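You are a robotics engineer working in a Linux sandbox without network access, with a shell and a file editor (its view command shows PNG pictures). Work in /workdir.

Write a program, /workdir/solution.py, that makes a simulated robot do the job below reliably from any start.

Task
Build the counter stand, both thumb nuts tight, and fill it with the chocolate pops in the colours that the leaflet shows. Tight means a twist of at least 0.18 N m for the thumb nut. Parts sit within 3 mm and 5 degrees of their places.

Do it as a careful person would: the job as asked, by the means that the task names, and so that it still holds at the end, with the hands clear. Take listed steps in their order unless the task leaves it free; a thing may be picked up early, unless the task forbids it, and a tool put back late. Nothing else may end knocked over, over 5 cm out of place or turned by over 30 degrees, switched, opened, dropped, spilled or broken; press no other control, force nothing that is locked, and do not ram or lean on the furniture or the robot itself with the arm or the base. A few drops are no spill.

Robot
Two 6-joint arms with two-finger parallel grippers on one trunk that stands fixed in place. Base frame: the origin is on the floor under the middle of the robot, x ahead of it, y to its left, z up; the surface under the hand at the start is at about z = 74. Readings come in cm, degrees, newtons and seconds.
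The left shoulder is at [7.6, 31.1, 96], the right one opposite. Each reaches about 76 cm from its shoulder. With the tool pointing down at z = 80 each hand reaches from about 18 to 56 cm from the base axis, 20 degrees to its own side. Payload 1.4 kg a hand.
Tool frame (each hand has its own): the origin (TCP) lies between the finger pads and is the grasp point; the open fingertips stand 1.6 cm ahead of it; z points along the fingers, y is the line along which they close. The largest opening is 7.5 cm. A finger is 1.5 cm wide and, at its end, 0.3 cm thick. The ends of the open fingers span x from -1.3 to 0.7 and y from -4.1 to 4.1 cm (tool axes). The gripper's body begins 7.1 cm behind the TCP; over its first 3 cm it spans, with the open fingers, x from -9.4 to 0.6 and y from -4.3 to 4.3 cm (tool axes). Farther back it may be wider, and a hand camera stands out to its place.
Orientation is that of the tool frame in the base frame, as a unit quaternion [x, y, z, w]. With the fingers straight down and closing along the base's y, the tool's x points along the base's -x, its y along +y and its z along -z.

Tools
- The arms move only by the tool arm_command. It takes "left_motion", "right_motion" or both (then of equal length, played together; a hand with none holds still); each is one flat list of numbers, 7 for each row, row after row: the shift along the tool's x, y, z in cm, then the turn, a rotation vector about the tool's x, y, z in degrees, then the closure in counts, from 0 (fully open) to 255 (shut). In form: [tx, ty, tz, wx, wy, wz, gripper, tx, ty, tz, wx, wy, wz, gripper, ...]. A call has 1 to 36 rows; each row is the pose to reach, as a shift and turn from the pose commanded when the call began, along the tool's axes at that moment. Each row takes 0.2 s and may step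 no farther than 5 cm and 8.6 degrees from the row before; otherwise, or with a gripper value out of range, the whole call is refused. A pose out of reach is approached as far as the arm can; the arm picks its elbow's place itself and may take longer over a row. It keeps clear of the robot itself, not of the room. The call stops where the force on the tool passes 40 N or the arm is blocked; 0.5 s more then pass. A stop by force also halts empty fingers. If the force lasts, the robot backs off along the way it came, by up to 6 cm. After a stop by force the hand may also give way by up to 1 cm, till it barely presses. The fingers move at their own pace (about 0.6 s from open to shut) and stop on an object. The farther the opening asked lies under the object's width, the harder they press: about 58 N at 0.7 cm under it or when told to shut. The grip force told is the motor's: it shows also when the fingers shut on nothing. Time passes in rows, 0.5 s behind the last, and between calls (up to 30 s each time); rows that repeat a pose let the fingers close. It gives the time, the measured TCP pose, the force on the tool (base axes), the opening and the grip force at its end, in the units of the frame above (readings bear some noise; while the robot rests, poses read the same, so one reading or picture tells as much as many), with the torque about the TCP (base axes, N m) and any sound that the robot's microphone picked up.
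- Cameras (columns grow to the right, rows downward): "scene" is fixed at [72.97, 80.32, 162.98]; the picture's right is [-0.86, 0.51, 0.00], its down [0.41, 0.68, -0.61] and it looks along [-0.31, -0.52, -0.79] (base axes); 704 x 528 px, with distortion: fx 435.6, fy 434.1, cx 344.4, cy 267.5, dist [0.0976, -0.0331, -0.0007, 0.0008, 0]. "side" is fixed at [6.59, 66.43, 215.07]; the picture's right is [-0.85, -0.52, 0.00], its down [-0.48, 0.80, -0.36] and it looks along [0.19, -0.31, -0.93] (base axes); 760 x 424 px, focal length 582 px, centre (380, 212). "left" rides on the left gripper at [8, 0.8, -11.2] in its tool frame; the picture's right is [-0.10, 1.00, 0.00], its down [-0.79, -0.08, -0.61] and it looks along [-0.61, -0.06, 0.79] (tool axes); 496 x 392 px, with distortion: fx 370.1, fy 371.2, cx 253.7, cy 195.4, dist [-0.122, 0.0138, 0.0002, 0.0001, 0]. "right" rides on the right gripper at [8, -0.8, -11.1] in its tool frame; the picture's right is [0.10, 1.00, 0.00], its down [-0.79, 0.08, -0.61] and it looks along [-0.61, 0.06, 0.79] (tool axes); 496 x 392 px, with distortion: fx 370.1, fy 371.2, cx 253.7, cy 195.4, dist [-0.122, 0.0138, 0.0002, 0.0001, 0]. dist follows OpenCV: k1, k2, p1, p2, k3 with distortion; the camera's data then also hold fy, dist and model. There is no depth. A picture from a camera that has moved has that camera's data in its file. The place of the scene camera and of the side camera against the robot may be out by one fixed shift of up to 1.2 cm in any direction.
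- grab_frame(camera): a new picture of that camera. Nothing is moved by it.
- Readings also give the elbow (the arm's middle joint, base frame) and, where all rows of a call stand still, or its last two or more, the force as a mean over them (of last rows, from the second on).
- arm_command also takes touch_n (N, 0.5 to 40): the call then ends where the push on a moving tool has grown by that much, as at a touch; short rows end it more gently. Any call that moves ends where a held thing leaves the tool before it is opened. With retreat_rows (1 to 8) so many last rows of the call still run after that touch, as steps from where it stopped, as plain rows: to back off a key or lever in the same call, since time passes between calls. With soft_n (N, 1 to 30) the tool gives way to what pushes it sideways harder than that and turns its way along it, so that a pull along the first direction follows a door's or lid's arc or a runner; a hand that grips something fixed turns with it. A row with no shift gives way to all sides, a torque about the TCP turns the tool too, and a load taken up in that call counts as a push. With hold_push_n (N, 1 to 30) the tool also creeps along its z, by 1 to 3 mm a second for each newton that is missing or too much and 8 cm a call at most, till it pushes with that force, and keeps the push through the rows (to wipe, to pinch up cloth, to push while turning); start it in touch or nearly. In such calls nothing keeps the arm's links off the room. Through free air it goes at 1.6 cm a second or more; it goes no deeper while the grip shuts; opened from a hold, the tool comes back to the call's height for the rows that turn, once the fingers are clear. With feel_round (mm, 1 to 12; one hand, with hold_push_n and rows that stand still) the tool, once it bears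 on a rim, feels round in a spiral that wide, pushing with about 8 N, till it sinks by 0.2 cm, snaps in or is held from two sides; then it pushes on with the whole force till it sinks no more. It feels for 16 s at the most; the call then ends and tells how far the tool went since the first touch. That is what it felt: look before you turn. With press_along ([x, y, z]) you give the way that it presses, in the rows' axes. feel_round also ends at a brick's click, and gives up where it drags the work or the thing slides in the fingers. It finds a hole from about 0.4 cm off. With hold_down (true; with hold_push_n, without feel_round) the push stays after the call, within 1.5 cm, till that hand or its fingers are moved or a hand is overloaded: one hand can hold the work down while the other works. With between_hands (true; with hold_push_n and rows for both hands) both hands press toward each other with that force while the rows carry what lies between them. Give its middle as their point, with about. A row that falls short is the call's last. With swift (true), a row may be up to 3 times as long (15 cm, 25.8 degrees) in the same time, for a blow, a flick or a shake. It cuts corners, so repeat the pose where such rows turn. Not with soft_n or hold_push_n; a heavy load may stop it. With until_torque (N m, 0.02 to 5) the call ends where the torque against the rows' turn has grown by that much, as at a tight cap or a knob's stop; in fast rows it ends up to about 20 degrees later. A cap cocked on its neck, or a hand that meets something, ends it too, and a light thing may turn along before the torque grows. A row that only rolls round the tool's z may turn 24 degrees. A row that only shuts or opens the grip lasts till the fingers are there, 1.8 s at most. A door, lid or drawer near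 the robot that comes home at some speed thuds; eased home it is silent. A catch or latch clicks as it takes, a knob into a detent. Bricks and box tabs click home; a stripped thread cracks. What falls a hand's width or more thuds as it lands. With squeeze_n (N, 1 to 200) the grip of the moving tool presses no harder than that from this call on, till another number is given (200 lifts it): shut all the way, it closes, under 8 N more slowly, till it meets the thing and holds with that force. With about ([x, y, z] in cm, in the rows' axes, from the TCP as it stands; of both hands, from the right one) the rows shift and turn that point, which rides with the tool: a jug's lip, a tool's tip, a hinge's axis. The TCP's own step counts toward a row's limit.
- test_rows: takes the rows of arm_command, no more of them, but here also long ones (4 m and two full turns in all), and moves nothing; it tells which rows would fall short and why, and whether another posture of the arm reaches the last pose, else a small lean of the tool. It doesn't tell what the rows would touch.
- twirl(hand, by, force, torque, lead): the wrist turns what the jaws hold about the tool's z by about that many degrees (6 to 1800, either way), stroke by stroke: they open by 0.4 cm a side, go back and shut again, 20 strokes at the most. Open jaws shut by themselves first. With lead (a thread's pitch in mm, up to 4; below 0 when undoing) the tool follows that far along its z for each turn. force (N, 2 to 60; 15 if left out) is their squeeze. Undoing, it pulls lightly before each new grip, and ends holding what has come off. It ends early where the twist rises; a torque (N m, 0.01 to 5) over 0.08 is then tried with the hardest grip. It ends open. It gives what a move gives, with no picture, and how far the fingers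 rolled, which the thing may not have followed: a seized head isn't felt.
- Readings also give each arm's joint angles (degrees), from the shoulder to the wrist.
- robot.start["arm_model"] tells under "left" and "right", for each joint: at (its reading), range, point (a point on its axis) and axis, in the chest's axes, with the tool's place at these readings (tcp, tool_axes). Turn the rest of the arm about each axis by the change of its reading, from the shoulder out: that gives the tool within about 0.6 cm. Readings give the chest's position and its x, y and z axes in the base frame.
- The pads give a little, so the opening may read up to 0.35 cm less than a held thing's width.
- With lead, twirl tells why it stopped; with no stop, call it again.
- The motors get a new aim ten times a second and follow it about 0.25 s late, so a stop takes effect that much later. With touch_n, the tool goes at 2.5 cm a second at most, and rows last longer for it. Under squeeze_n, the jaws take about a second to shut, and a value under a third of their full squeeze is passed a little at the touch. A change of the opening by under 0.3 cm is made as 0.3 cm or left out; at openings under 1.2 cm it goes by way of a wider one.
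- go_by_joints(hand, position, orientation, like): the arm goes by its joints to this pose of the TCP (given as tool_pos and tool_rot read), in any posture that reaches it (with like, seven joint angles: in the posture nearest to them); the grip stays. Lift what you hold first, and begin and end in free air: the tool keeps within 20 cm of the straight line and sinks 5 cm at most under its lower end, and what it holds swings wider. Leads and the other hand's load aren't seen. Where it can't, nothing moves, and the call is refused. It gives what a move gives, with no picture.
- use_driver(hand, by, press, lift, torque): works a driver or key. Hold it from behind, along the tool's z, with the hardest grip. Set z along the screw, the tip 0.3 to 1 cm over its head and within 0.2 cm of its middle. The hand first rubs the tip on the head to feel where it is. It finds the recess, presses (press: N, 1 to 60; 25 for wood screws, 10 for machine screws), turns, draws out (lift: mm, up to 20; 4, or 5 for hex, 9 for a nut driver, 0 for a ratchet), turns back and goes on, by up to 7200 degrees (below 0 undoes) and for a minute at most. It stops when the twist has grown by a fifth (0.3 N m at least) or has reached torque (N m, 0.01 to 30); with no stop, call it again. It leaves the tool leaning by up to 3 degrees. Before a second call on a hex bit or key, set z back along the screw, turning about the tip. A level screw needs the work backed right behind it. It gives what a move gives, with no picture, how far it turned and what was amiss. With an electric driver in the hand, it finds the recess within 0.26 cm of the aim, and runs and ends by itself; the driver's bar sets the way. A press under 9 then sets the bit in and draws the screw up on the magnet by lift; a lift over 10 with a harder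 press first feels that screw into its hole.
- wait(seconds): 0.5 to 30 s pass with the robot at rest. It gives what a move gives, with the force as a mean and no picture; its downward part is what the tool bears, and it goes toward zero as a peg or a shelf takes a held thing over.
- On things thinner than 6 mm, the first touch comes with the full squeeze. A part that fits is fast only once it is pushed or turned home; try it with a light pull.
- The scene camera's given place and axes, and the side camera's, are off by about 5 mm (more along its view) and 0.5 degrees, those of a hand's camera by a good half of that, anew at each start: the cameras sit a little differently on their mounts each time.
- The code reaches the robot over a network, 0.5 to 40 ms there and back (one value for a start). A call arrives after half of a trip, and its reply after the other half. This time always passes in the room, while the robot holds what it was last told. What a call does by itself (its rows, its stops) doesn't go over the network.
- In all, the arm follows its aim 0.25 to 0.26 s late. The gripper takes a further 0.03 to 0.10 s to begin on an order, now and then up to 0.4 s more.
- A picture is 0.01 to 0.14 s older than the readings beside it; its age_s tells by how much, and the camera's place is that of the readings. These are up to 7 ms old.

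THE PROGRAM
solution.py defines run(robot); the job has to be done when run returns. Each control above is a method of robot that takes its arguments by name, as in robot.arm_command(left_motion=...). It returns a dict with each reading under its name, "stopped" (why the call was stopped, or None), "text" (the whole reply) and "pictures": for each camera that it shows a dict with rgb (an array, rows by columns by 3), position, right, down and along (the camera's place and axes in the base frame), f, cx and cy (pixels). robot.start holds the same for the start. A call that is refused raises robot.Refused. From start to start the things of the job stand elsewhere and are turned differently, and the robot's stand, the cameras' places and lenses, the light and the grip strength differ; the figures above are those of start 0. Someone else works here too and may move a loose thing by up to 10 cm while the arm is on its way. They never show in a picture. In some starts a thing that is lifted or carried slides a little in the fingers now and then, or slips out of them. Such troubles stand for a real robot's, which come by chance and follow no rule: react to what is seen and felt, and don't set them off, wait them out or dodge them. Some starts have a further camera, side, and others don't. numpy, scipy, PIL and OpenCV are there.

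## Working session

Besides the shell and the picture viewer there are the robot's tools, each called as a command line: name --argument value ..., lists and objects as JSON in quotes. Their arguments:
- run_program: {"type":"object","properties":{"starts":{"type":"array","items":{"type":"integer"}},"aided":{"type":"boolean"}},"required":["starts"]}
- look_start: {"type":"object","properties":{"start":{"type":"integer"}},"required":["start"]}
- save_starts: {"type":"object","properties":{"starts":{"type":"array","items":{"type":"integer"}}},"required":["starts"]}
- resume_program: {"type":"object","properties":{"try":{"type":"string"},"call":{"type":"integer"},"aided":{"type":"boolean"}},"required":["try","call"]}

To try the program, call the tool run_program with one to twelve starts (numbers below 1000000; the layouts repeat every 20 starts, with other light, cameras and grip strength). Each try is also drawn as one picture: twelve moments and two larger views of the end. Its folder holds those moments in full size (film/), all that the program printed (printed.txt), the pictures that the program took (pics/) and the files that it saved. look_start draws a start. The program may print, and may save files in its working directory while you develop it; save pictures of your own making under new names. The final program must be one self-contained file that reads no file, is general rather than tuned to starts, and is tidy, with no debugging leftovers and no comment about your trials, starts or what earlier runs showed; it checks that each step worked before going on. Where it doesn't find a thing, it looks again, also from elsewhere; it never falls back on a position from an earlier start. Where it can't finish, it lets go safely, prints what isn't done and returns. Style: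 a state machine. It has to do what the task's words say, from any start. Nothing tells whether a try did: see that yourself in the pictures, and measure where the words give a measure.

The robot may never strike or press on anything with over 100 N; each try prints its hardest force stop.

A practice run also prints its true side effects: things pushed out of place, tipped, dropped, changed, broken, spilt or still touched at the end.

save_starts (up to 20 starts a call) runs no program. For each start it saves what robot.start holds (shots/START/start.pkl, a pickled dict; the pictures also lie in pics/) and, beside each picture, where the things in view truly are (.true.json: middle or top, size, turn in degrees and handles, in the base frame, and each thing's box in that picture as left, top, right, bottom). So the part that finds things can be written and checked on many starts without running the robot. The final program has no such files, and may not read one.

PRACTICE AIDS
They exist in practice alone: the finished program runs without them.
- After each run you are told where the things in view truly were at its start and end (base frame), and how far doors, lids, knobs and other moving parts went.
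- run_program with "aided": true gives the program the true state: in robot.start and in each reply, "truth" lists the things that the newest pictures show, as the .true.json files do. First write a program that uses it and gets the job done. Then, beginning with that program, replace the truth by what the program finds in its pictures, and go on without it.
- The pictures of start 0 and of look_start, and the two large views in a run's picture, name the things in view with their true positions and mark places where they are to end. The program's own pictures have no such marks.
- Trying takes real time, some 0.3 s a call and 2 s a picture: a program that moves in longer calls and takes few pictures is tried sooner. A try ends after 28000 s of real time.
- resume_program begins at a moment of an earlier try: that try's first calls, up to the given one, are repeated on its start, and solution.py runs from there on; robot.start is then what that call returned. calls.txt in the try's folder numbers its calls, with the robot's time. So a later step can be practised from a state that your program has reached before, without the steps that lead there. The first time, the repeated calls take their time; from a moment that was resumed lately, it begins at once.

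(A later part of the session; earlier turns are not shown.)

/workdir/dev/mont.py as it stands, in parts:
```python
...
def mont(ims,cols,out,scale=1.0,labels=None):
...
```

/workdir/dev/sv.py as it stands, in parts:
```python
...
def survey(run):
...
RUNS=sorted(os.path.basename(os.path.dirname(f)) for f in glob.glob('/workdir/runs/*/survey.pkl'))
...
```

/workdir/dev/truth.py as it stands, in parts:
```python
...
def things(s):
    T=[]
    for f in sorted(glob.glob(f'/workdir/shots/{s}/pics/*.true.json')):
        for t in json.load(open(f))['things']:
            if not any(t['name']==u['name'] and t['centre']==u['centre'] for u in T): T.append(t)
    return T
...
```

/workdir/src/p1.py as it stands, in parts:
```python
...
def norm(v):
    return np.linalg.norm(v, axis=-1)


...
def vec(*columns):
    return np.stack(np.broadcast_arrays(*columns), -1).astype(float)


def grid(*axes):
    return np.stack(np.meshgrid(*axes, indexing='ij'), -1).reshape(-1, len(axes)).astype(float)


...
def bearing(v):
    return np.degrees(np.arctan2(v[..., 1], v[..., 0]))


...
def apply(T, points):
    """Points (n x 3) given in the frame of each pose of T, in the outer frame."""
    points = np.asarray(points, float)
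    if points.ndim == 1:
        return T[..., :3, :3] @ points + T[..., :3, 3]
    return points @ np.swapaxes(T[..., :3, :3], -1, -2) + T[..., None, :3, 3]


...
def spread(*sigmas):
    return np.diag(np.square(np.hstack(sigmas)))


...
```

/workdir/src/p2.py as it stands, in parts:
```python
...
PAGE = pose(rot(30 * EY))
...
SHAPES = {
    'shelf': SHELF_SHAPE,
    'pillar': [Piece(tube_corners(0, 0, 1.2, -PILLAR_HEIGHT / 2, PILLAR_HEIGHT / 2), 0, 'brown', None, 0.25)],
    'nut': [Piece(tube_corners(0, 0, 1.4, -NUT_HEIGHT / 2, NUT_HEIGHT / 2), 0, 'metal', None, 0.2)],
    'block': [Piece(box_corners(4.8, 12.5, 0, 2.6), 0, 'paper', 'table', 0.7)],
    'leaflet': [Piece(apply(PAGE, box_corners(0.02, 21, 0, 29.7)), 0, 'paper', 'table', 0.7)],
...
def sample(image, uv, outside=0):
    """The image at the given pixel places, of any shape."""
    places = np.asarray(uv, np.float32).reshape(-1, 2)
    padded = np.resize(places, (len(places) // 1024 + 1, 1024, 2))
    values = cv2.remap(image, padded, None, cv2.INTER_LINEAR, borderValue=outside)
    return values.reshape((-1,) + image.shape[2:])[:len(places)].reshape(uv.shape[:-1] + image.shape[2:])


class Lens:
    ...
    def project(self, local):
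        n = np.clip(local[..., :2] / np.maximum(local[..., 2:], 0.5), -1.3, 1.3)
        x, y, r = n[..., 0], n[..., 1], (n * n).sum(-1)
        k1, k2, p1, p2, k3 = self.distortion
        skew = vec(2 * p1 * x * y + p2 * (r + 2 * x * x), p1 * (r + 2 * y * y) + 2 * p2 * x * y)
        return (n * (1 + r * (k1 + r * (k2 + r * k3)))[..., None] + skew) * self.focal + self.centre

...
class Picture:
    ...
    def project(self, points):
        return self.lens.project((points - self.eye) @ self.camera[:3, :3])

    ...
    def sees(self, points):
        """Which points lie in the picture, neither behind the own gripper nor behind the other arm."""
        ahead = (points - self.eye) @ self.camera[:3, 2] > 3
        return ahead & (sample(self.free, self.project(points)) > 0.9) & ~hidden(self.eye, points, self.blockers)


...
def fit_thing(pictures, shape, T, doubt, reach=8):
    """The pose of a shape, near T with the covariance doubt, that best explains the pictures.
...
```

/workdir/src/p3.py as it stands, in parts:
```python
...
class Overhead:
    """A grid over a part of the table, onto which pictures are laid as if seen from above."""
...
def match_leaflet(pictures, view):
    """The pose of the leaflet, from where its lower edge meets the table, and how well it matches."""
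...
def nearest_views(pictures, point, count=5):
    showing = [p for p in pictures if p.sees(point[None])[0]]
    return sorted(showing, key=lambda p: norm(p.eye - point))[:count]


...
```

```bash
cd /workdir; cat src/p5.py src/p6.py
```

```text
# ------------------------------------------------------------------------------------ planning

# A place for a thing: its pose there; from how high above it the thing is lowered; the turns about
# its axis with which it may sit there; and how far it must then be turned clockwise in the same grip.
Place = namedtuple('Place', 'pose entry spins turn')
Plan = namedtuple('Plan', 'hand grip width target merit')

ANY_SPIN = np.arange(0, 360, 10.0)
TILTS = np.concatenate([np.arange(-42, 43, 7.0), np.outer([-1, 1], [47, 50, 52, 54, 56, 59, 65]).ravel()])
SPARE_GAP, RELEASE_GAP, BACK_OFF, HOVER = 1.3, 0.8, 4.0, 0.7


def pinches(centres, closings, width, floor, lift, penalty=0.0, pad=(0, 0, 0.7)):
    """Tool poses that pinch at centres along closing directions, at all tilts about these directions.

    The tool rises by up to lift to keep its tips above the floor. Gives poses, widths and penalties.
    """
    centres, y = (np.repeat(v, len(TILTS), 0) for v in np.broadcast_arrays(centres, closings))
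    down = unit(y * y[:, 2:] - EZ)
    z = (rot(y * np.resize(TILTS, len(y))[:, None]) @ down[..., None])[..., 0]
    tools = along(centres, z, np.cross(y, z)) @ pose(p=-np.array(pad))
    tips = np.vstack([finger_corners(side, width + SPARE_GAP)[0] for side in (1, -1)])
    rise = np.maximum(floor - apply(tools, tips)[..., 2].min(1), 0) / -down[:, 2]
    keep = rise <= lift
    return shifted(tools, -down * rise[:, None])[keep], np.full(keep.sum(), width), (penalty + 3 * rise)[keep]


def leaning(directions, angle):
    return np.vstack([unit(directions + sign * np.tan(np.radians(angle)) * EZ) for sign in (1, -1)])


def pop_grips(T):
    ball, axis, around = T[:3, 3], T[:3, 2], heading(ANY_SPIN)
    sets = [pinches(ball, y[np.abs(y @ axis) < 0.66], 2 * BALL, TABLE + 0.3, 0.3, penalty, (0, 0, pad))
            for y, penalty, pad in ((around, 0, 0.7), (leaning(around, 8), 0.5, 0.7), (leaning(around, 15), 6, 1.1))]
    across = unit(np.cross(axis, EZ)) * [[1], [-1]] if abs(axis[2]) < 0.9 else around @ T[:3, :3].T
    for down in (2.8, 3.6, 4.6):
        tools, widths, penalties = pinches(ball - down * axis, across, 2 * STICK_RADIUS, TABLE + 0.25, 0.6, 5 + down)
        free = clearance(place_spheres(tools, finger_spheres(2 * STICK_RADIUS)), [globe(ball, BALL)], 0) > 0.3
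        sets.append((tools[free], widths[free], penalties[free]))
    return sets


def shelf_grips(T):
    across = heading(ANY_SPIN) @ T[:3, :3].T
    return [pinches(apply(T, [0, 0, 0.2]), across[[0, 18]], 4.0, max(T[2, 3] - 0.5, TABLE + 0.3), 0.25)] + [
        pinches(apply(T, [0, y, 1.6]), across, 1.4, T[2, 3] + 0.8, 0.4, 12) for y in SHELF_ROW[1:3]]


def round_grips(T, radius, half):
    axis, across = T[:3, 2], heading(ANY_SPIN) @ T[:3, :3].T
    level, centre = across[np.abs(across[:, 2]) < 0.2], T[:3, 3] + (half / 2 - 0.15) * axis * np.round(axis[2])
    floor = max(T[2, 3] - (half if abs(axis[2]) > 0.5 else radius), TABLE) + 0.28
    return [pinches(centre, level, 2 * radius, floor, 0.55),
            pinches(centre, level, 2 * radius, floor, 0.3, 12, (-0.2, 0, 1.35)),
            pinches(centre, leaning(level, 13), 2 * radius, floor, 0.7, 17, (-0.2, 0, 1.35))]


def grips(thing):
    """The ways to grip a thing: tool poses, gripped widths and penalties."""
    if thing.kind in ROUND:
        sets = round_grips(thing.pose, *ROUND[thing.kind])
    else:
        sets = (shelf_grips if thing.kind == 'shelf' else pop_grips)(thing.pose)
    return [np.concatenate(column) for column in zip(*sets)]


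def ease(margin):
    """The merit of a posture with this leeway."""
    return np.where(margin > 1, 10 * np.tanh(margin / 14), -np.inf)


class Planner:
    """Chooses grips, hands and resting places that keep clear of everything."""

    def __init__(self, rig):
        self.rig, self.joints = rig, rig.calibration.joints

    def tightness(self, hand, tools, gap, solids):
        """The merit of the clearance that the arm has through each row of tool poses."""
        q = self.joints(hand, tools)[0]
        room = np.empty(len(tools))
        for width in np.unique(gap):
            chosen = np.broadcast_to(gap, room.shape) == width
            room[chosen] = self.rig.room(hand, q[chosen], solids, width, NO_LOAD).min(1)
        return np.where(room > 0.2, 12 * np.minimum(room, 0.7), -np.inf)

    def takes(self, hand, thing, solids):
        """The grips with which a hand can take a thing, as its poses in the tool's frame, widths and merits."""
        tools, widths, penalties = grips(thing)
        ways = np.stack([tools, tools @ pose(p=-1.3 * EZ), tools @ pose(p=-2.6 * EZ), tools @ pose(p=-BACK_OFF * EZ),
                         shifted(tools, 2.5 * EZ)], 1)
        merits = ease(self.joints(hand, ways)[1].min(1)) - penalties
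        fit = np.isfinite(merits)
        merits[fit] += self.tightness(hand, ways[fit], widths[fit] + SPARE_GAP, solids + thing.solids)
        fit = np.isfinite(merits)
        return inv(tools[fit]) @ thing.pose, widths[fit], merits[fit]

    def puts(self, hand, held, widths, merits, place, solids):
        """The best plan to put a thing at a place, for its poses in the tool's frame; or None."""
        targets = place.pose @ pose(rot(vec(0, 0, place.spins)))
        tools = (targets[None] @ inv(held)[:, None]).reshape(-1, 4, 4)
        which, spin = np.divmod(np.arange(len(tools)), len(targets))
        within = self.joints(hand, tools)[1] > 1
        tools, which, spin = tools[within], which[within], spin[within]
        ways = [tools, tools @ pose(p=-1.7 * EZ), tools @ pose(p=-3.4 * EZ), shifted(tools, place.entry / 2 * EZ),
                shifted(tools, (place.entry + 2.5) * EZ)]
        ways += [turned(tools, -turn * EZ, place.pose[:3, 3]) for turn in np.arange(20, place.turn + 1, 20)]
        ways = np.stack(ways, 1)
        totals = merits[which] + 1.5 * ease(self.joints(hand, ways)[1].min(1))
        order = np.argsort(-totals + RNG.uniform(0, 2, len(totals)))[:np.isfinite(totals).sum()]
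        best = None
        for first in range(0, min(len(order), 3000), 150):
            batch = order[first:first + 150]
            if best and best.merit > totals[batch].max() + 6:
                break
            final = totals[batch] + self.tightness(hand, ways[batch], widths[which[batch]] + RELEASE_GAP, solids)
            k = batch[final.argmax()]
            if final.max() > (best.merit if best else -np.inf):
                best = Plan(hand, held[which[k]], widths[which[k]], targets[spin[k]], final.max())
        return best

    def direct(self, thing, place, solids, later=()):
        """The best plan to take a thing and put it at a place in one grip; or None."""
        plans = []
        for hand in HANDS:
            held, widths, merits = self.takes(hand, thing, solids + list(later))
            plans.append(len(held) and self.puts(hand, held, widths, merits, place, solids))
        return max(filter(None, plans), key=lambda plan: plan.merit, default=None)

    def can_take(self, thing, solids):
        return any(len(self.takes(hand, thing, solids)[0]) for hand in HANDS)

    def resting_places(self, kind, spots, solids):
        """Random places at which a small thing could be set down with room all round it."""
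        for spot in RNG.permutation(spots):
            if kind in FLAVOURS:
                T = along(spot + BALL * EZ, -lying(RNG.uniform(-75, 75)))
            else:
                T = pose(p=spot + ROUND[kind][1] * EZ)
            spheres = place_spheres(T, spheres_of(kind))
            if clearance(spheres, solids, 0) > 2.4 and norm((spots - spheres[-1, :3])[:, :2]).min() < 1.5:
                yield Place(T, 0.5, ANY_SPIN, 0)

    def relay(self, holds, kind, place, spots, solids, later):
        """The best plan to set a thing down where it can be taken to its place, with the solids that stand later.

        The holds are, by hand, the thing's poses in the tool's frame with widths and merits.
        """
        plans = []
        for tried, rest in enumerate(self.resting_places(kind, spots, solids)):
            if tried > 150 or tried > 25 and sum(plan.merit > 0 for plan in plans) > 5:
                break
            firsts = [self.puts(hand, *(column[np.argsort(-hold[2])[:120]] for column in hold), rest, solids)
                      for hand, hold in holds.items() if len(hold[0])]
            first = max(filter(None, firsts), key=lambda plan: plan.merit, default=None)
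            if first:
                second = self.direct(Thing(kind, rest.pose), place, solids, later)
                plans.append(first._replace(merit=0.3 * first.merit + (second.merit if second else -60)))
        return max(plans, key=lambda plan: plan.merit, default=None)

# ------------------------------------------------------------------------------------ the scene

class Scene:
    """What is known of the table, and the looking that it takes to know it."""

    def __init__(self, rig):
        self.rig, self.calibration = rig, rig.calibration
        self.pictures = []

    @property
    def stand(self):
        return self.calibration.stand

    def unexplored(self):
        """Solids that fill all the room that things not yet found may take."""
        front = self.stand[0, 3] + 14 if self.calibration.places else 50
        return [block(flat(60, 20), 60, 100, 0, 12), block(flat(front, 20) @ pose(rot(30 * EY), 20 * EX), 20, 100, 0, 32)]

    def look(self, hand):
        picture = self.rig.picture(hand)
        if self.calibration.places:
            self.register(picture)
        return picture

    def register(self, picture):
        """Fits a picture to the base of the stand, which also improves the calibration."""
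        stand, camera, doubt = self.stand, picture.camera, picture.doubt
        sigma = np.sqrt(np.diag(doubt))
        reach = 3 + 14 * norm(sigma[:3]) + 28 * norm(sigma[3:])
        unsure = reach > 22
        if unsure:
            picture.camera = aim_at_base(picture, stand)
        seen, weight, agree = fit_camera(picture, BASE_SHAPE, stand, min(reach, 22))
        ends = picture.sees(apply(stand, grid([-5, 0, 5], [-16, 16], [1]))).reshape(3, 2).any(0).all()
        if agree.sum() < 50 or agree.mean() < 0.45 or unsure and not (ends and agree.mean() > 0.65):
            picture.camera, picture.doubt = camera, doubt
            return False
        picture.on_stand = inv(stand) @ picture.camera
        self.calibration.add_sight(picture.hand, picture.q, seen, weight)
        picture.camera = self.stand @ picture.on_stand
        return True

    def look_from(self, hand, postures, merits, solids):
        """Goes to the best of the postures that is free, and looks."""
        ranked = postures[np.argsort(-merits)][:600]
        for posture in ranked[self.rig.room(hand, ranked, solids) > 1.5][:40:8]:
            if self.rig.reach(hand, posture, solids):
                return self.look(hand)
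        raise Setback('no place to look from')

    def measure_fingers(self, hand):
        """Learns from the open fingertips how the camera sits on the hand."""
        self.rig.set_gap(hand, OPEN)
        picture = self.rig.picture(hand)
        picture.camera, picture.doubt = camera_mount(hand), spread(Calibration.SIGMA[19:])
        picture.free, picture.blockers = np.ones_like(picture.free), picture.blockers[:0]
        seen, weight, agree = fit_camera(picture, FINGERTIP_SHAPE, np.eye(4), 20)
        if agree.mean() > 0.45:
            weight = weight @ np.linalg.inv(np.eye(6) + spread([0.1] * 3, [0.05] * 3) @ weight)
            self.calibration.finger_sights[hand].append((twist_to(camera_mount(hand), seen), weight))
        self.rig.set_gap(hand, SHUT)

    def base_views(self, hand, T, near):
        """Postures that look at a base at T, with merits for seeing all of it from above."""
        postures, cameras = self.rig.viewpoints(hand, apply(T, 2 * EZ), near, 48, 40)
        whole = self.share_in_view(hand, cameras, apply(T, grid([-9, 0, 9], [-18, -6, 6, 18], [2]))).mean(1)
        return postures, whole + unit(cameras[:, :3, 3] - T[:3, 3])[:, 2]

    def find_stand(self):
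        """Looks over the table until one picture shows the base well."""
        guess = flat(46, 20)
        for attempt in range(12):
            hand = min(HANDS, key=lambda h: norm(shoulder(h) - guess[:3, 3]))
            postures, merits = self.base_views(hand, guess, 40)
            picture = self.look_from(hand, postures, 10 * merits - effort(self.rig.q(hand), postures), self.unexplored())
            score, T = match_stand([picture], Overhead([15, -50], [85, 90], 0.5))
            if score > 0.65:
                self.calibration.places.append(np.array([T[0, 3], T[1, 3], bearing(T[:3, 0])]))
                if self.register(picture):
                    return
                self.calibration.places.pop()
            guess = T if score > 0.3 and attempt % 3 != 2 else flat(*RNG.uniform([36, -15], [54, 55]))
        raise Setback('the base of the stand was not found')

    def share_in_view(self, hand, cameras, points):
        """Which points each camera pose would have in the free part of its picture."""
        lens, local = self.rig.lenses[hand], apply(inv(cameras), points)
        return (sample(open_view(lens, hand, round(self.rig.gap(hand), 1)), lens.project(local)) > 0.9) & (local[..., 2] > 5)

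    def calibrate(self, hand, count=6):
        """Views of the base from postures that differ widely."""
        for _ in range(count + 6):
            done = [s.q for s in self.calibration.sights if s.hand == hand]
            if len(done) >= count:
                return
            postures, merits = self.base_views(hand, self.stand, 27 if len(done) > 1 else 38)
            novelty = np.min([norm((postures - q) * [0, 1, 1, 1, 1, 0.6]) for q in done], 0) if done else 0
            merits = novelty - 14 * effort(self.rig.q(hand), postures) + (50 if len(done) > 1 else 200) * merits
            self.pictures.append(self.look_from(hand, postures, merits, self.unexplored()))
        raise Setback('the %s camera could not make out the base' % hand)

    def cells(self):
        """Points all over the part of the table that the arms can reach."""
        cells = grid(np.arange(-22, 31, 3), np.arange(-60, 61, 3), [TABLE + 1.5]) + self.stand[:3, 3] * [1, 1, 0]
        return cells[np.min([norm((cells - shoulder(hand))[:, :2]) for hand in HANDS], 0) < 76]

    def sweep(self, cells, solids, pictures, times=2):
        """Takes more pictures until the cells have been seen well so many times."""
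        def shown(hand, cameras):
            lines = cameras[:, None, :3, 3] - cells
            return self.share_in_view(hand, cameras, cells) & (norm(lines) < 58) & (unit(lines)[..., 2] > 0.55)

        need = times - sum((shown(p.hand, p.camera[None])[0] for p in pictures), np.zeros(len(cells)))
        for _ in range(30):
            if (need > 0).mean() < 0.01:
                return
            options = []
            for hand in HANDS:
                targets = cells[RNG.choice(np.flatnonzero(need > 0), 1500)]
                postures, cameras = self.rig.viewpoints(hand, targets, 30, 50, 40, 1500)
                free = self.rig.room(hand, postures, solids) > 1.5
                gains = shown(hand, cameras[free]) @ np.clip(need, 0, 2)
                options.append((hand, postures[free], gains / (3 + effort(self.rig.q(hand), postures[free]))))
            hand, postures, merits = max(options, key=lambda option: option[2].max(initial=0))
            if merits.max(initial=0) < 0.002 * len(cells):
                return
            pictures.append(self.look_from(hand, postures, merits, solids))
            need -= shown(hand, pictures[-1].camera[None])[0]
```

```bash
cd /workdir; cat dev/dbg.py dev/x6.py dev/x7.py dev/lib.py dev/sv.py dev/m9.py dev/pl.py dev/truth.py dev/fake.py
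```

```text
# ---- development harness
import pickle,time,traceback
np.set_printoptions(precision=2,suppress=True,linewidth=220)
cv2.setNumThreads(1)
class Recorder:
    def __init__(s,robot):
        s._r=robot;s.start=robot.start;s.Refused=robot.Refused;s.log=[('start',{},robot.start)];s.n=0;s.truth={};s.clock=robot.start.get('clock',0);s.take(robot.start)
    def take(s,r):
        s.clock=r.get('clock',s.clock)
        if r.get('truth'): s.last_truth=r['truth']
    def __getattr__(s,name):
        f=getattr(s._r,name)
        def call(**k):
            r=f(**k);s.n+=1;s.take(r);d=dict(r)
            if d.get('pictures'): d['pictures']={c:{**p,'rgb':cv2.imencode('.png',p['rgb'])[1]} for c,p in d['pictures'].items()}
            s.log.append((name,k,d))
            if r.get('stopped'): say('STOP',r['stopped'])
            if any(w in r.get('text','').lower() for w in('sound','hear','thud','click','crack')): say('TEXT',[l for l in r['text'].splitlines() if any(w in l.lower() for w in('sound','hear','thud','click','crack'))])
            return r
        return call
REC=None
def say(*a):
    with open('dbg.txt','a') as f: print('[%d %.0fs]'%(REC.n,REC.clock),*[('%.2f'%x if isinstance(x,float) else x) for x in a],file=f)
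def overlay(p,items,name,centre=None,Z=2):
    im=cv2.cvtColor(np.clip((p.rgb/255.)**.8*255,0,255).astype(np.uint8),cv2.COLOR_RGB2BGR);im=cv2.resize(im,None,fx=Z,fy=Z,interpolation=cv2.INTER_CUBIC)
    for shape,T,col in items:
        for piece in shape:
            P,N=outline(piece,T,p.eye)
            for u in p.project(P[p.sees(P)])[::2]: cv2.circle(im,tuple(int(v) for v in((u+.5)*Z-.5)*16),12,col,-1,cv2.LINE_AA,4)
    cv2.imwrite('d%04d_%s.jpg'%(REC.n,name),im,[1,88])
def harness(robot,body):
    global REC
    REC=Recorder(robot);t=time.process_time()
    try: body(REC)
    except Exception: say(traceback.format_exc());print(traceback.format_exc()[-700:])
    finally:
        say('END cpu',time.process_time()-t);pickle.dump(REC.log,open('log.pkl','wb'))
def dump_pics(P): return [dict(rgb=cv2.imencode('.png',p.rgb)[1],hand=p.hand,q=p.q,gap=p.gap,camera=p.camera,doubt=p.doubt,blockers=p.blockers,on_stand=p.on_stand) for p in P]
_fc=fit_camera
def fit_camera(p,shape,T,reach):
    C=p.camera;r=_fc(p,shape,T,reach);say('cam',p.hand,'reach %d'%reach,r[2].sum(),len(r[2]),twist_to(C,p.camera));return r
_ms=match_stand
def match_stand(*a):
    r=_ms(*a);say('match',float(r[0]),r[1][:2,3],float(bearing(r[1][:3,0])));return r
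def body(robot):
    g=Rig(robot);sc=Scene(g)
    for h in HANDS: sc.measure_fingers(h)
    sc.find_stand()
    for h in HANDS: sc.calibrate(h)
    say('sweep');sc.sweep(sc.cells(),sc.unexplored(),sc.pictures)
    c=g.calibration;T=[]
    for n,k,r in REC.log:
        for t in r.get('truth') or []:
            if not any(t['name']==u['name'] and norm(np.subtract(t['centre'],u['centre']))<.5 for u in T): T.append(t)
    pickle.dump(dict(pics=dump_pics(sc.pictures),errors=c.errors,doubt=c.doubt,places=c.places,sights=[tuple(s) for s in c.sights],fs=c.finger_sights,lens={h:g.lenses[h].__dict__ for h in HANDS},truth=T),open('survey.pkl','wb'))
    print(len(sc.pictures),'pictures',c.places)
def run(robot): harness(robot,body)
def load_survey(g,run):
    d=pickle.load(open('/workdir/runs/%s/survey.pkl'%run,'rb'));c=g.calibration;c.errors,c.doubt,c.places,c.finger_sights=d['errors'],d['doubt'],d['places'],d['fs'];c.sights=[c.Sight(*s) for s in d['sights']]
    for h in HANDS: g.lenses[h]=l=Lens.__new__(Lens);l.__dict__=d['lens'][h]
def body(robot):
    g=Rig(robot);load_survey(g,'008_start111');c=g.calibration;h='right'
    def look():
        p=g.picture(h);C=p.camera;p.camera=aim_at_base(p,c.stand);p.doubt=spread([2]*3,[1]*3);s,H,a=fit_camera(p,BASE_SHAPE,c.stand,22);s,H,a=fit_camera(p,BASE_SHAPE,c.stand,4)
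        return np.append(p.project(apply(c.stand,[0,0,2]))-Picture(p.rgb,p.lens,h,p.q,p.gap,C,0).project(apply(c.stand,[0,0,2])),g.read_pose(h)[:3,3]*10)
    q0=g.q(h)
    q0=q0+[0,-8,8,0,0,0]
    for pace in(1,.5,.25):
      for d in[[0,-15,17,-4,-8,0],[0,0,0,0,0,0],[0,-25,40,-15,0,0],[0,-35,57,-22,0,0],[0,-25,40,-15,0,0],[0,0,0,0,0,0]]:
        q=q0+d;g.resync(h);t=robot.clock;g.follow(h,joint_line([g.q(h),q])[1:],pace);t=robot.clock-t;n=len(robot.log[-1][1][h+'_motion'])//7;ja=np.array(g.reply[h+'_joint angles']);o=[look()];age=robot.log[-1][2]['pictures'][h]['age_s']
        o.append(look());g.reply=robot.wait(seconds=.5);o.append(look())
        o=np.array(o);say(pace,d[2],'rows',n,'t',t,'age',age,'px',(o-o[-1])[:-1,:2].round(1).tolist(),(ja-g.reply[h+'_joint angles'])[[1,3,4]])
def run(robot): harness(robot,body)
import glob,os,sys,pickle
os.environ['OMP_NUM_THREADS']=os.environ['OPENBLAS_NUM_THREADS']='1'
for _f in sorted(glob.glob('/workdir/src/p[0-9].py')): exec(compile(open(_f).read(),_f,'exec'))
from mont import mont
import truth
np.set_printoptions(precision=2,suppress=True,linewidth=200)
cv2.setNumThreads(1)
def bgr(p,Z=1,g=.8):
    im=cv2.cvtColor(np.clip((p.rgb/255.)**g*255,0,255).astype(np.uint8),cv2.COLOR_RGB2BGR)
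    return cv2.resize(im,None,fx=Z,fy=Z,interpolation=cv2.INTER_CUBIC)
def dots(im,uv,col,Z=1,r=1):
    for u in np.reshape(uv,(-1,2)): cv2.circle(im,tuple(int(v) for v in ((u+.5)*Z-.5)*16),r*12,col,-1,cv2.LINE_AA,4)
def draw(im,p,shape,T,Z=1,col=(0,0,255)):
    for piece in shape:
        P,N=outline(piece,T,p.eye);s=p.sees(P);dots(im,p.project(P[s]),col,Z);dots(im,p.project(P[~s]),(255,0,255),Z)
def rd(r,h): return pose(Rotation.from_quat(r[h+'_tool_rot']).as_matrix(),r[h+'_tool_pos'])
from lib import *
class G: pass
def survey(run):
    d=pickle.load(open(glob.glob('/workdir/runs/%s/survey.pkl'%run)[0],'rb'));c=Calibration();c.errors,c.doubt,c.places,c.finger_sights=d['errors'],d['doubt'],d['places'],d['fs'];c.sights=[c.Sight(*s) for s in d['sights']]
    g=G();g.calibration=c;g.lenses={}
    for h in HANDS: g.lenses[h]=l=Lens.__new__(Lens);l.__dict__=d['lens'][h]
    sc=Scene(g)
    for p in d['pics']:
        P=Picture(cv2.imdecode(p['rgb'],1),g.lenses[p['hand']],p['hand'],p['q'],p['gap'],p['camera'],p['doubt']);P.blockers=p['blockers'];P.on_stand=p['on_stand'];sc.pictures.append(P)
        if P.on_stand is not None: P.camera=c.stand@P.on_stand
        else: P.camera,P.doubt=c.camera(P.hand,P.q),c.camera_doubt(P.hand,P.q)
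    sc.truth=d['truth'];return sc
RUNS=sorted(os.path.basename(os.path.dirname(f)) for f in glob.glob('/workdir/runs/*/survey.pkl'))
def truths(sc,run):
    """true things in the estimated frame: (kind, pose)"""
    k=int(run.split('start')[1])%20;T=list(sc.truth)
    for t in truth.things(k):
        if not any(t['name']==u['name'] and norm(np.subtract(t['centre'],u['centre']))<.5 for u in T): T.append(t)
    b=[t for t in T if t['name']=='stand base'][0];G=sc.stand@inv(flat(*b['centre'][:2],b['yaw']+90));out=[]
    for t in T: out.append((t['name'],apply(G,np.array(t['centre'],float)),t['yaw']+bearing(G[:3,0]),t['tilt']))
    return out
from sv import *
import time
for r in (sys.argv[1:] or RUNS):
    t0=time.time();sc=survey(r);S=sc.stand;v=Overhead(S[:2,3]-[26,64],S[:2,3]+[34,64],.4);P=sc.pictures;T=truths(sc,r)
    s,L=match_leaflet(P,v);f=fit_thing(nearest_views(P,apply(L,[0,15,0]),3)+nearest_views(P,apply(L,[0,-15,0]),3),SHAPES['leaflet'],L,spread([.1,.1,2],[1,1,.1]),12);L=f.pose
    W=solids_of('leaflet',L)+solids_of('base',S);o='%s leaf %.2f %.2f %s %.0f'%(r[4:],s,agreement(f),L[:2,3].round(1),bearing(L[:3,0]))
    for B in match_box(P,v,lambda p:p.colour('paper'),4.8,12.5,2.6,3):
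        f=fit_thing(nearest_views(P,B[:3,3]),SHAPES['block'],B,spread([.1,.1,3],[.8,.8,.1]),10);B=f.pose;W+=solids_of('block',B)*int(agreement(f)>.4)
        t=min([t for t in T if 'block' in t[0]],key=lambda t:norm(t[1]-B[:3,3]));o+=' | blk %.2f %s'%(agreement(f),(B[:2,3]-t[1][:2]).round(1))
    for B in match_box(P,v,woodwork,2,14.8,2.2):
        f=fit_thing(nearest_views(P,B[:3,3]),SHELF_SHAPE,shifted(B,1.7*EZ),spread([2,6,3],[.8,.8,.5]),10);B=f.pose;W+=solids_of('shelf',B)
        t=[t for t in T if t[0]=='stand shelf'][0];o+=' | shelf %.2f %s tilt %.0f %d'%(agreement(f),(apply(B,[0,0,.9])-t[1]).round(1),angle_between(B[:3,2],EZ),t[3])
    print(r[4:]);F=spot(P,v,W,L);left=[t for t in T if any(k in t[0] for k in SMALL)];E=[]
    for x in F:
        c=apply(x.pose,[0,0,-2.95*(x.kind in FLAVOURS)]);t=min(left,key=lambda t:norm(t[1]-c)+9*(x.kind not in t[0])) if left else None
        if t is None or x.kind not in t[0] or norm(t[1]-c)>3.5: print('   FALSE',x.kind,x.point,'%.2f'%x.merit);continue
        left=[u for u in left if u is not t];E.append((norm(t[1]-c),x.merit))
        if norm(t[1]-c)>.8 or not x.whole or x.merit<.42 or abs(angle_between(x.pose[:3,2],EZ)-t[3])>6: print('   off',x.kind,x.point,c-t[1],'%.2f'%x.merit,x.whole,round(angle_between(x.pose[:3,2],EZ)),t[3])
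    for t in left: print('   MISSED',t[0],t[1])
    print('   median',np.median(E,0),'%.0fs'%(time.time()-t0))
from lib import *
import time
class R0: start=truth.start(0)
def world(k):
    T=truth.things(k);b=[t for t in T if t['name']=='stand base'][0];S=flat(*b['centre'][:2],b['yaw']+90);things=[]
    for t in T:
        c=np.array(t['centre'],float);n=t['name']
        if 'pop' in n:
            z=heading(t['yaw']-90)*np.sin(np.radians(t['tilt']))+EZ*np.cos(np.radians(t['tilt']));things.append(Thing(n.split()[0],along(c+2.95*z,z)))
        elif 'pillar' in n: things.append(Thing('pillar',pose(p=c)))
        elif 'nut' in n: things.append(Thing('nut',pose(p=c)))
        elif 'block' in n: things.append(Thing('block',flat(*c[:2],t['yaw'])))
        elif n=='stand shelf': things.append(Thing('shelf',flat(*c[:2],t['yaw']+90,c[2]-.9)))
    things.append(Thing('leaflet',flat(S[0,3]+22,S[1,3])))
    return S,things
def places(S):
    P=[('pillar',Place(S@pose(p=[ROW_X,y,BASE_TOP+2.5]),7.3,ANY_SPIN,0)) for y in(ROD_Y,-ROD_Y)]+[('shelf',Place(S@pose(p=[ROW_X,0,SHELF_TOP-.5]),2.3,np.array([0,180.]),0))]
    P+=[('nut',Place(S@pose(p=[ROW_X,y,SHELF_TOP+.8]),1.3,ANY_SPIN,40)) for y in(ROD_Y,-ROD_Y)]
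    P+=[(f,Place(S@pose(p=[ROW_X,y,SHELF_TOP+STICK]),1.8,ANY_SPIN,0)) for f,y in zip('ruby milk white ruby'.split(),SHELF_ROW)]
    return P+[(f,Place(S@pose(p=[-ROW_X,y,BASE_TOP+STICK]),1.8,ANY_SPIN,0)) for f,y in zip('milk white ruby milk white'.split(),BASE_ROW)]
if __name__=='__main__':
  pl=Planner(Rig(R0))
  for k in map(int,sys.argv[1:]):
    t0=time.time();S,things=world(k);M=[];o=[];PL=places(S);final=[s for kd,p in PL for s in solids_of(kd,p.pose)]
    spots=grid(np.arange(-16,18,1.5),np.arange(-55,55,1.5),[TABLE])+S[:3,3]*[1,1,0]
    def W(t): return solids_of('base',S)+[s for u in things+M if u is not t for s in u.solids]
    def relay(t,place):
        p=pl.relay({h:pl.takes(h,t,W(t)) for h in HANDS},t.kind,place,spots,W(t),final)
        if p: t.pose=p.target;o.append('(%s%s%.0f%s)'%(t.kind[0],p.hand[0].upper(),p.merit,'|'*int(p.width<1)))
        return p
    for kind,place in PL:
        for t in things:
            if t.kind in SMALL and not pl.can_take(t,W(t)+final) and pl.can_take(t,W(t)): o.append('!');relay(t,[p for kd,p in PL if kd==t.kind][-1])
        C=[t for t in things if t.kind==kind]
        if not C: o.append(kind[0]+'?');continue
        for n in range(3):
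            p,t=max([(pl.direct(t,place,W(t)),t) for t in C],key=lambda x:x[0].merit if x[0] else -99)
            if p or not any(relay(t,place) for t in C): break
        if p: o.append('%s%s%.0f'%(kind[0],p.hand[0].upper(),p.merit)+'*'*int(p.width==1.4)+'|'*int(p.width<1))
        else: t=C[0];o.append(kind[0]+'--'+str((t.point.round(1).tolist(),float(round(min(norm((t.point-shoulder(h))[:2]) for h in HANDS),1)))))
        things.remove(t);M.append(Thing(kind,place.pose))
    print(k,' '.join(o),'%.0fs'%(time.time()-t0),flush=True)
import json,glob,pickle,numpy as np
def things(s):
    T=[]
    for f in sorted(glob.glob(f'/workdir/shots/{s}/pics/*.true.json')):
        for t in json.load(open(f))['things']:
            if not any(t['name']==u['name'] and t['centre']==u['centre'] for u in T): T.append(t)
    return T
def start(s): return pickle.load(open(f'/workdir/shots/{s}/start.pkl','rb'))
from lib import *
class Fake:
    Refused=RuntimeError
    def __init__(s,k):
        s.start=truth.start(k);s.start['truth']=truth.things(k);s.r=dict(s.start);s.T={h:rd(s.r,h) for h in HANDS}
    def arm_command(s,**k):
        for h in HANDS:
            if h+'_motion' in k:
                R=np.array(k[h+'_motion']).reshape(-1,7);P=np.concatenate([np.eye(4)[None],pose(rot(R[:,3:6]),R[:,:3])]);d=twist_to(P[:-1],P[1:])
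                assert len(R)<=36 and norm(d[:,:3]).max()<8.6 and norm(d[:,3:]).max()<5,d
                s.T[h]=s.T[h]@P[-1];s.r=dict(s.r);s.r[h+'_tool_pos']=s.T[h][:3,3];s.r[h+'_tool_rot']=Rotation.from_matrix(s.T[h][:3,:3]).as_quat();s.r[h+'_finger_gap']=max(0,min(7.5,7.62-.0301*R[-1,6]));s.r['clock']+=.5+.2*len(R)
        s.r['stopped']=None;s.r['pictures']={};return s.r
    def grab_frame(s,camera): return {'pictures':{camera:s.start['pictures'][camera]}}
if __name__=='__main__':
    os.makedirs('/tmp/f',exist_ok=True);os.chdir('/tmp/f');os.system('rm -f /tmp/f/*');import solution_ as S;S.run(Fake(int(sys.argv[1])))
```

View /workdir/start0/pics/000_scene.png

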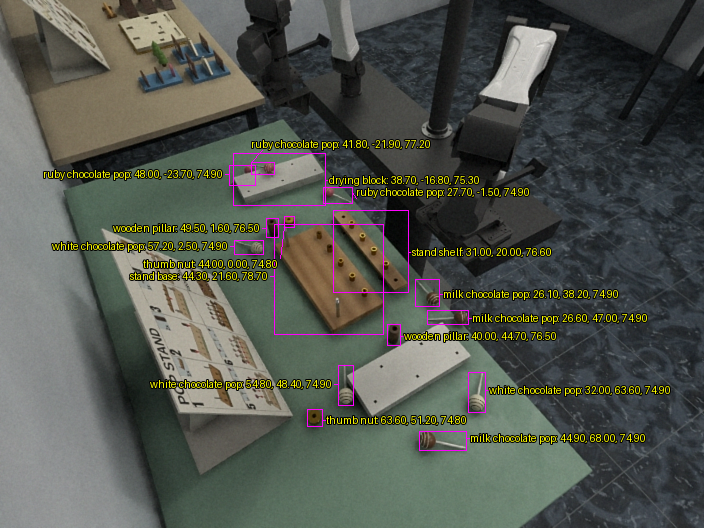

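```bash
cd /workdir; python - <<'E'
import sys;sys.path.insert(0,'dev')
import truth
for t in truth.things(0): print(t['name'],t['centre'],t.get('size'),t['yaw'],t['tilt'],{k:v for k,v in t.items() if k not in('name','centre','size','yaw','tilt','box')})
E
ls runs; cat dev/mont.py
```

```text
stand base [44.3, 21.6, 78.7] [30.0, 14.0, 9.4] -89.0 0 {'foot_top_z': [74.0, 83.4]}
stand shelf [31.0, 20.0, 76.6] [29.6, 4.0, 2.8] -90.0 0 {'foot_top_z': [75.2, 78.0]}
wooden pillar [40.0, 44.7, 76.5] [2.4, 2.4, 5.0] -98.0 0 {'foot_top_z': [74.0, 79.0]}
wooden pillar [49.5, 1.6, 76.5] [2.4, 2.4, 5.0] 83.0 0 {'foot_top_z': [74.0, 79.0]}
milk chocolate pop [26.1, 38.2, 74.9] [3.1, 2.9, 8.9] 176.0 80 {'foot_top_z': [72.7, 77.2]}
white chocolate pop [57.2, 2.5, 74.9] [3.1, 2.9, 8.9] -149.0 80 {'foot_top_z': [72.7, 77.2]}
ruby chocolate pop [27.7, -1.5, 74.9] [3.1, 2.9, 8.9] 34.0 80 {'foot_top_z': [72.7, 77.2]}
milk chocolate pop [44.9, 68.0, 74.9] [3.1, 2.9, 8.9] 52.0 80 {'foot_top_z': [72.7, 77.2]}
white chocolate pop [32.0, 63.6, 74.9] [3.1, 2.9, 8.9] 128.0 80 {'foot_top_z': [72.7, 77.2]}
ruby chocolate pop [41.8, -21.9, 77.2] [3.1, 2.9, 8.9] 38.0 74 {'foot_top_z': [73.9, 80.5]}
milk chocolate pop [26.6, 47.0, 74.9] [3.1, 2.9, 8.9] -122.0 80 {'foot_top_z': [72.6, 77.3]}
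white chocolate pop [54.8, 48.4, 74.9] [3.1, 2.9, 8.9] 152.0 80 {'foot_top_z': [72.7, 77.2]}
ruby chocolate pop [48.0, -23.7, 74.9] [3.1, 2.9, 8.9] -79.0 80 {'foot_top_z': [72.7, 77.2]}
thumb nut [63.6, 51.2, 74.8] [2.9, 2.8, 1.6] -52.0 0 {'foot_top_z': [74.0, 75.6]}
thumb nut [44.0, 0.0, 74.8] [2.9, 2.8, 1.6] 163.0 0 {'foot_top_z': [74.0, 75.6]}
drying block [38.7, -16.8, 75.3] [9.6, 25.0, 2.6] -95.0 0 {'foot_top_z': [74.0, 76.6]}
002_start4
003_start0
004_start15
004_start19
004_start24
004_start4
005_start4
006_start0
007_start11
007_start5
007_start9
008_start100
008_start101
008_start102
008_start103
008_start106
008_start107
008_start108
008_start109
008_start111
008_start116
009_start111
010_start111
011_start111
import cv2,numpy as np,sys
def mont(ims,cols,out,scale=1.0,labels=None):
    ims=[cv2.resize(i,None,fx=scale,fy=scale,interpolation=cv2.INTER_CUBIC if scale>1 else cv2.INTER_AREA) for i in ims]
    h=max(i.shape[0] for i in ims);w=max(i.shape[1] for i in ims)
    rows=(len(ims)+cols-1)//cols
    M=np.zeros((rows*h,cols*w,3),np.uint8)
    for k,i in enumerate(ims):
        M[(k//cols)*h:(k//cols)*h+i.shape[0],(k%cols)*w:(k%cols)*w+i.shape[1]]=i
        if labels: cv2.putText(M,str(labels[k]),((k%cols)*w+4,(k//cols)*h+16),0,0.55,(0,255,255),1,cv2.LINE_AA)
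    cv2.imwrite(out,M)
```

```bash
cd /workdir/dev; cat > l1.py <<'E'
from sv import *
from collections import Counter
print([sorted(Counter(t['name'].split()[0] for t in truth.things(k) if 'pop' in t['name']).values()) for k in range(20)])
ims=[]
for r in RUNS[:6]:
    sc=survey(r);S=sc.stand;v=Overhead(S[:2,3]-[26,64],S[:2,3]+[34,64],.4);P=sc.pictures
    s,L=match_leaflet(P,v);f=fit_thing(nearest_views(P,apply(L,[0,15,0]),3)+nearest_views(P,apply(L,[0,-15,0]),3),SHAPES['leaflet'],L,spread([.1,.1,2],[1,1,.1]),12);L=f.pose
    pts=apply(L@PAGE,vec(0,np.arange(22,-22,-.1),np.arange(31,-1,-.1)[:,None]).reshape(-1,3))
    c=apply(L@PAGE,grid([0],[-20,-14,-8],[2,6,10]))
    p=max(P,key=lambda p:p.sees(c).mean()*100-norm(p.eye-c[4]));print(r,L[:2,3],bearing(L[:3,0]),norm(p.eye-c[4]))
    ims.append(sample(p.rgb,p.project(pts)).reshape(320,440,3)[...,::-1])
mont(ims,3,'/workdir/v/a.png')
E
python l1.py
```

```text
[[3, 3, 3], [3, 3, 3], [3, 3, 3], [3, 3, 3], [3, 3, 3], [3, 3, 3], [3, 3, 3], [3, 3, 3], [3, 3, 3], [3, 3, 3], [3, 3, 3], [3, 3, 3], [3, 3, 3], [3, 3, 3], [3, 3, 3], [3, 3, 3], [3, 3, 3], [3, 3, 3], [3, 3, 3], [3, 3, 3]]
007_start5 [68.93 47.66] 3.0184964921132513 44.58049496411654
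008_start100 [66.55 27.22] 2.0003156102815285 59.091441613870586
008_start101 [70.8 16.7] 1.4345845589542614 62.06521470369952
008_start102 [72.17 12.13] 10.750473584236245 53.021344232364996
008_start103 [67.33 37.15] 4.258686380228554 49.358238387981665
008_start106 [69.91 24.38] 4.783691213125726 47.10760065378986
```

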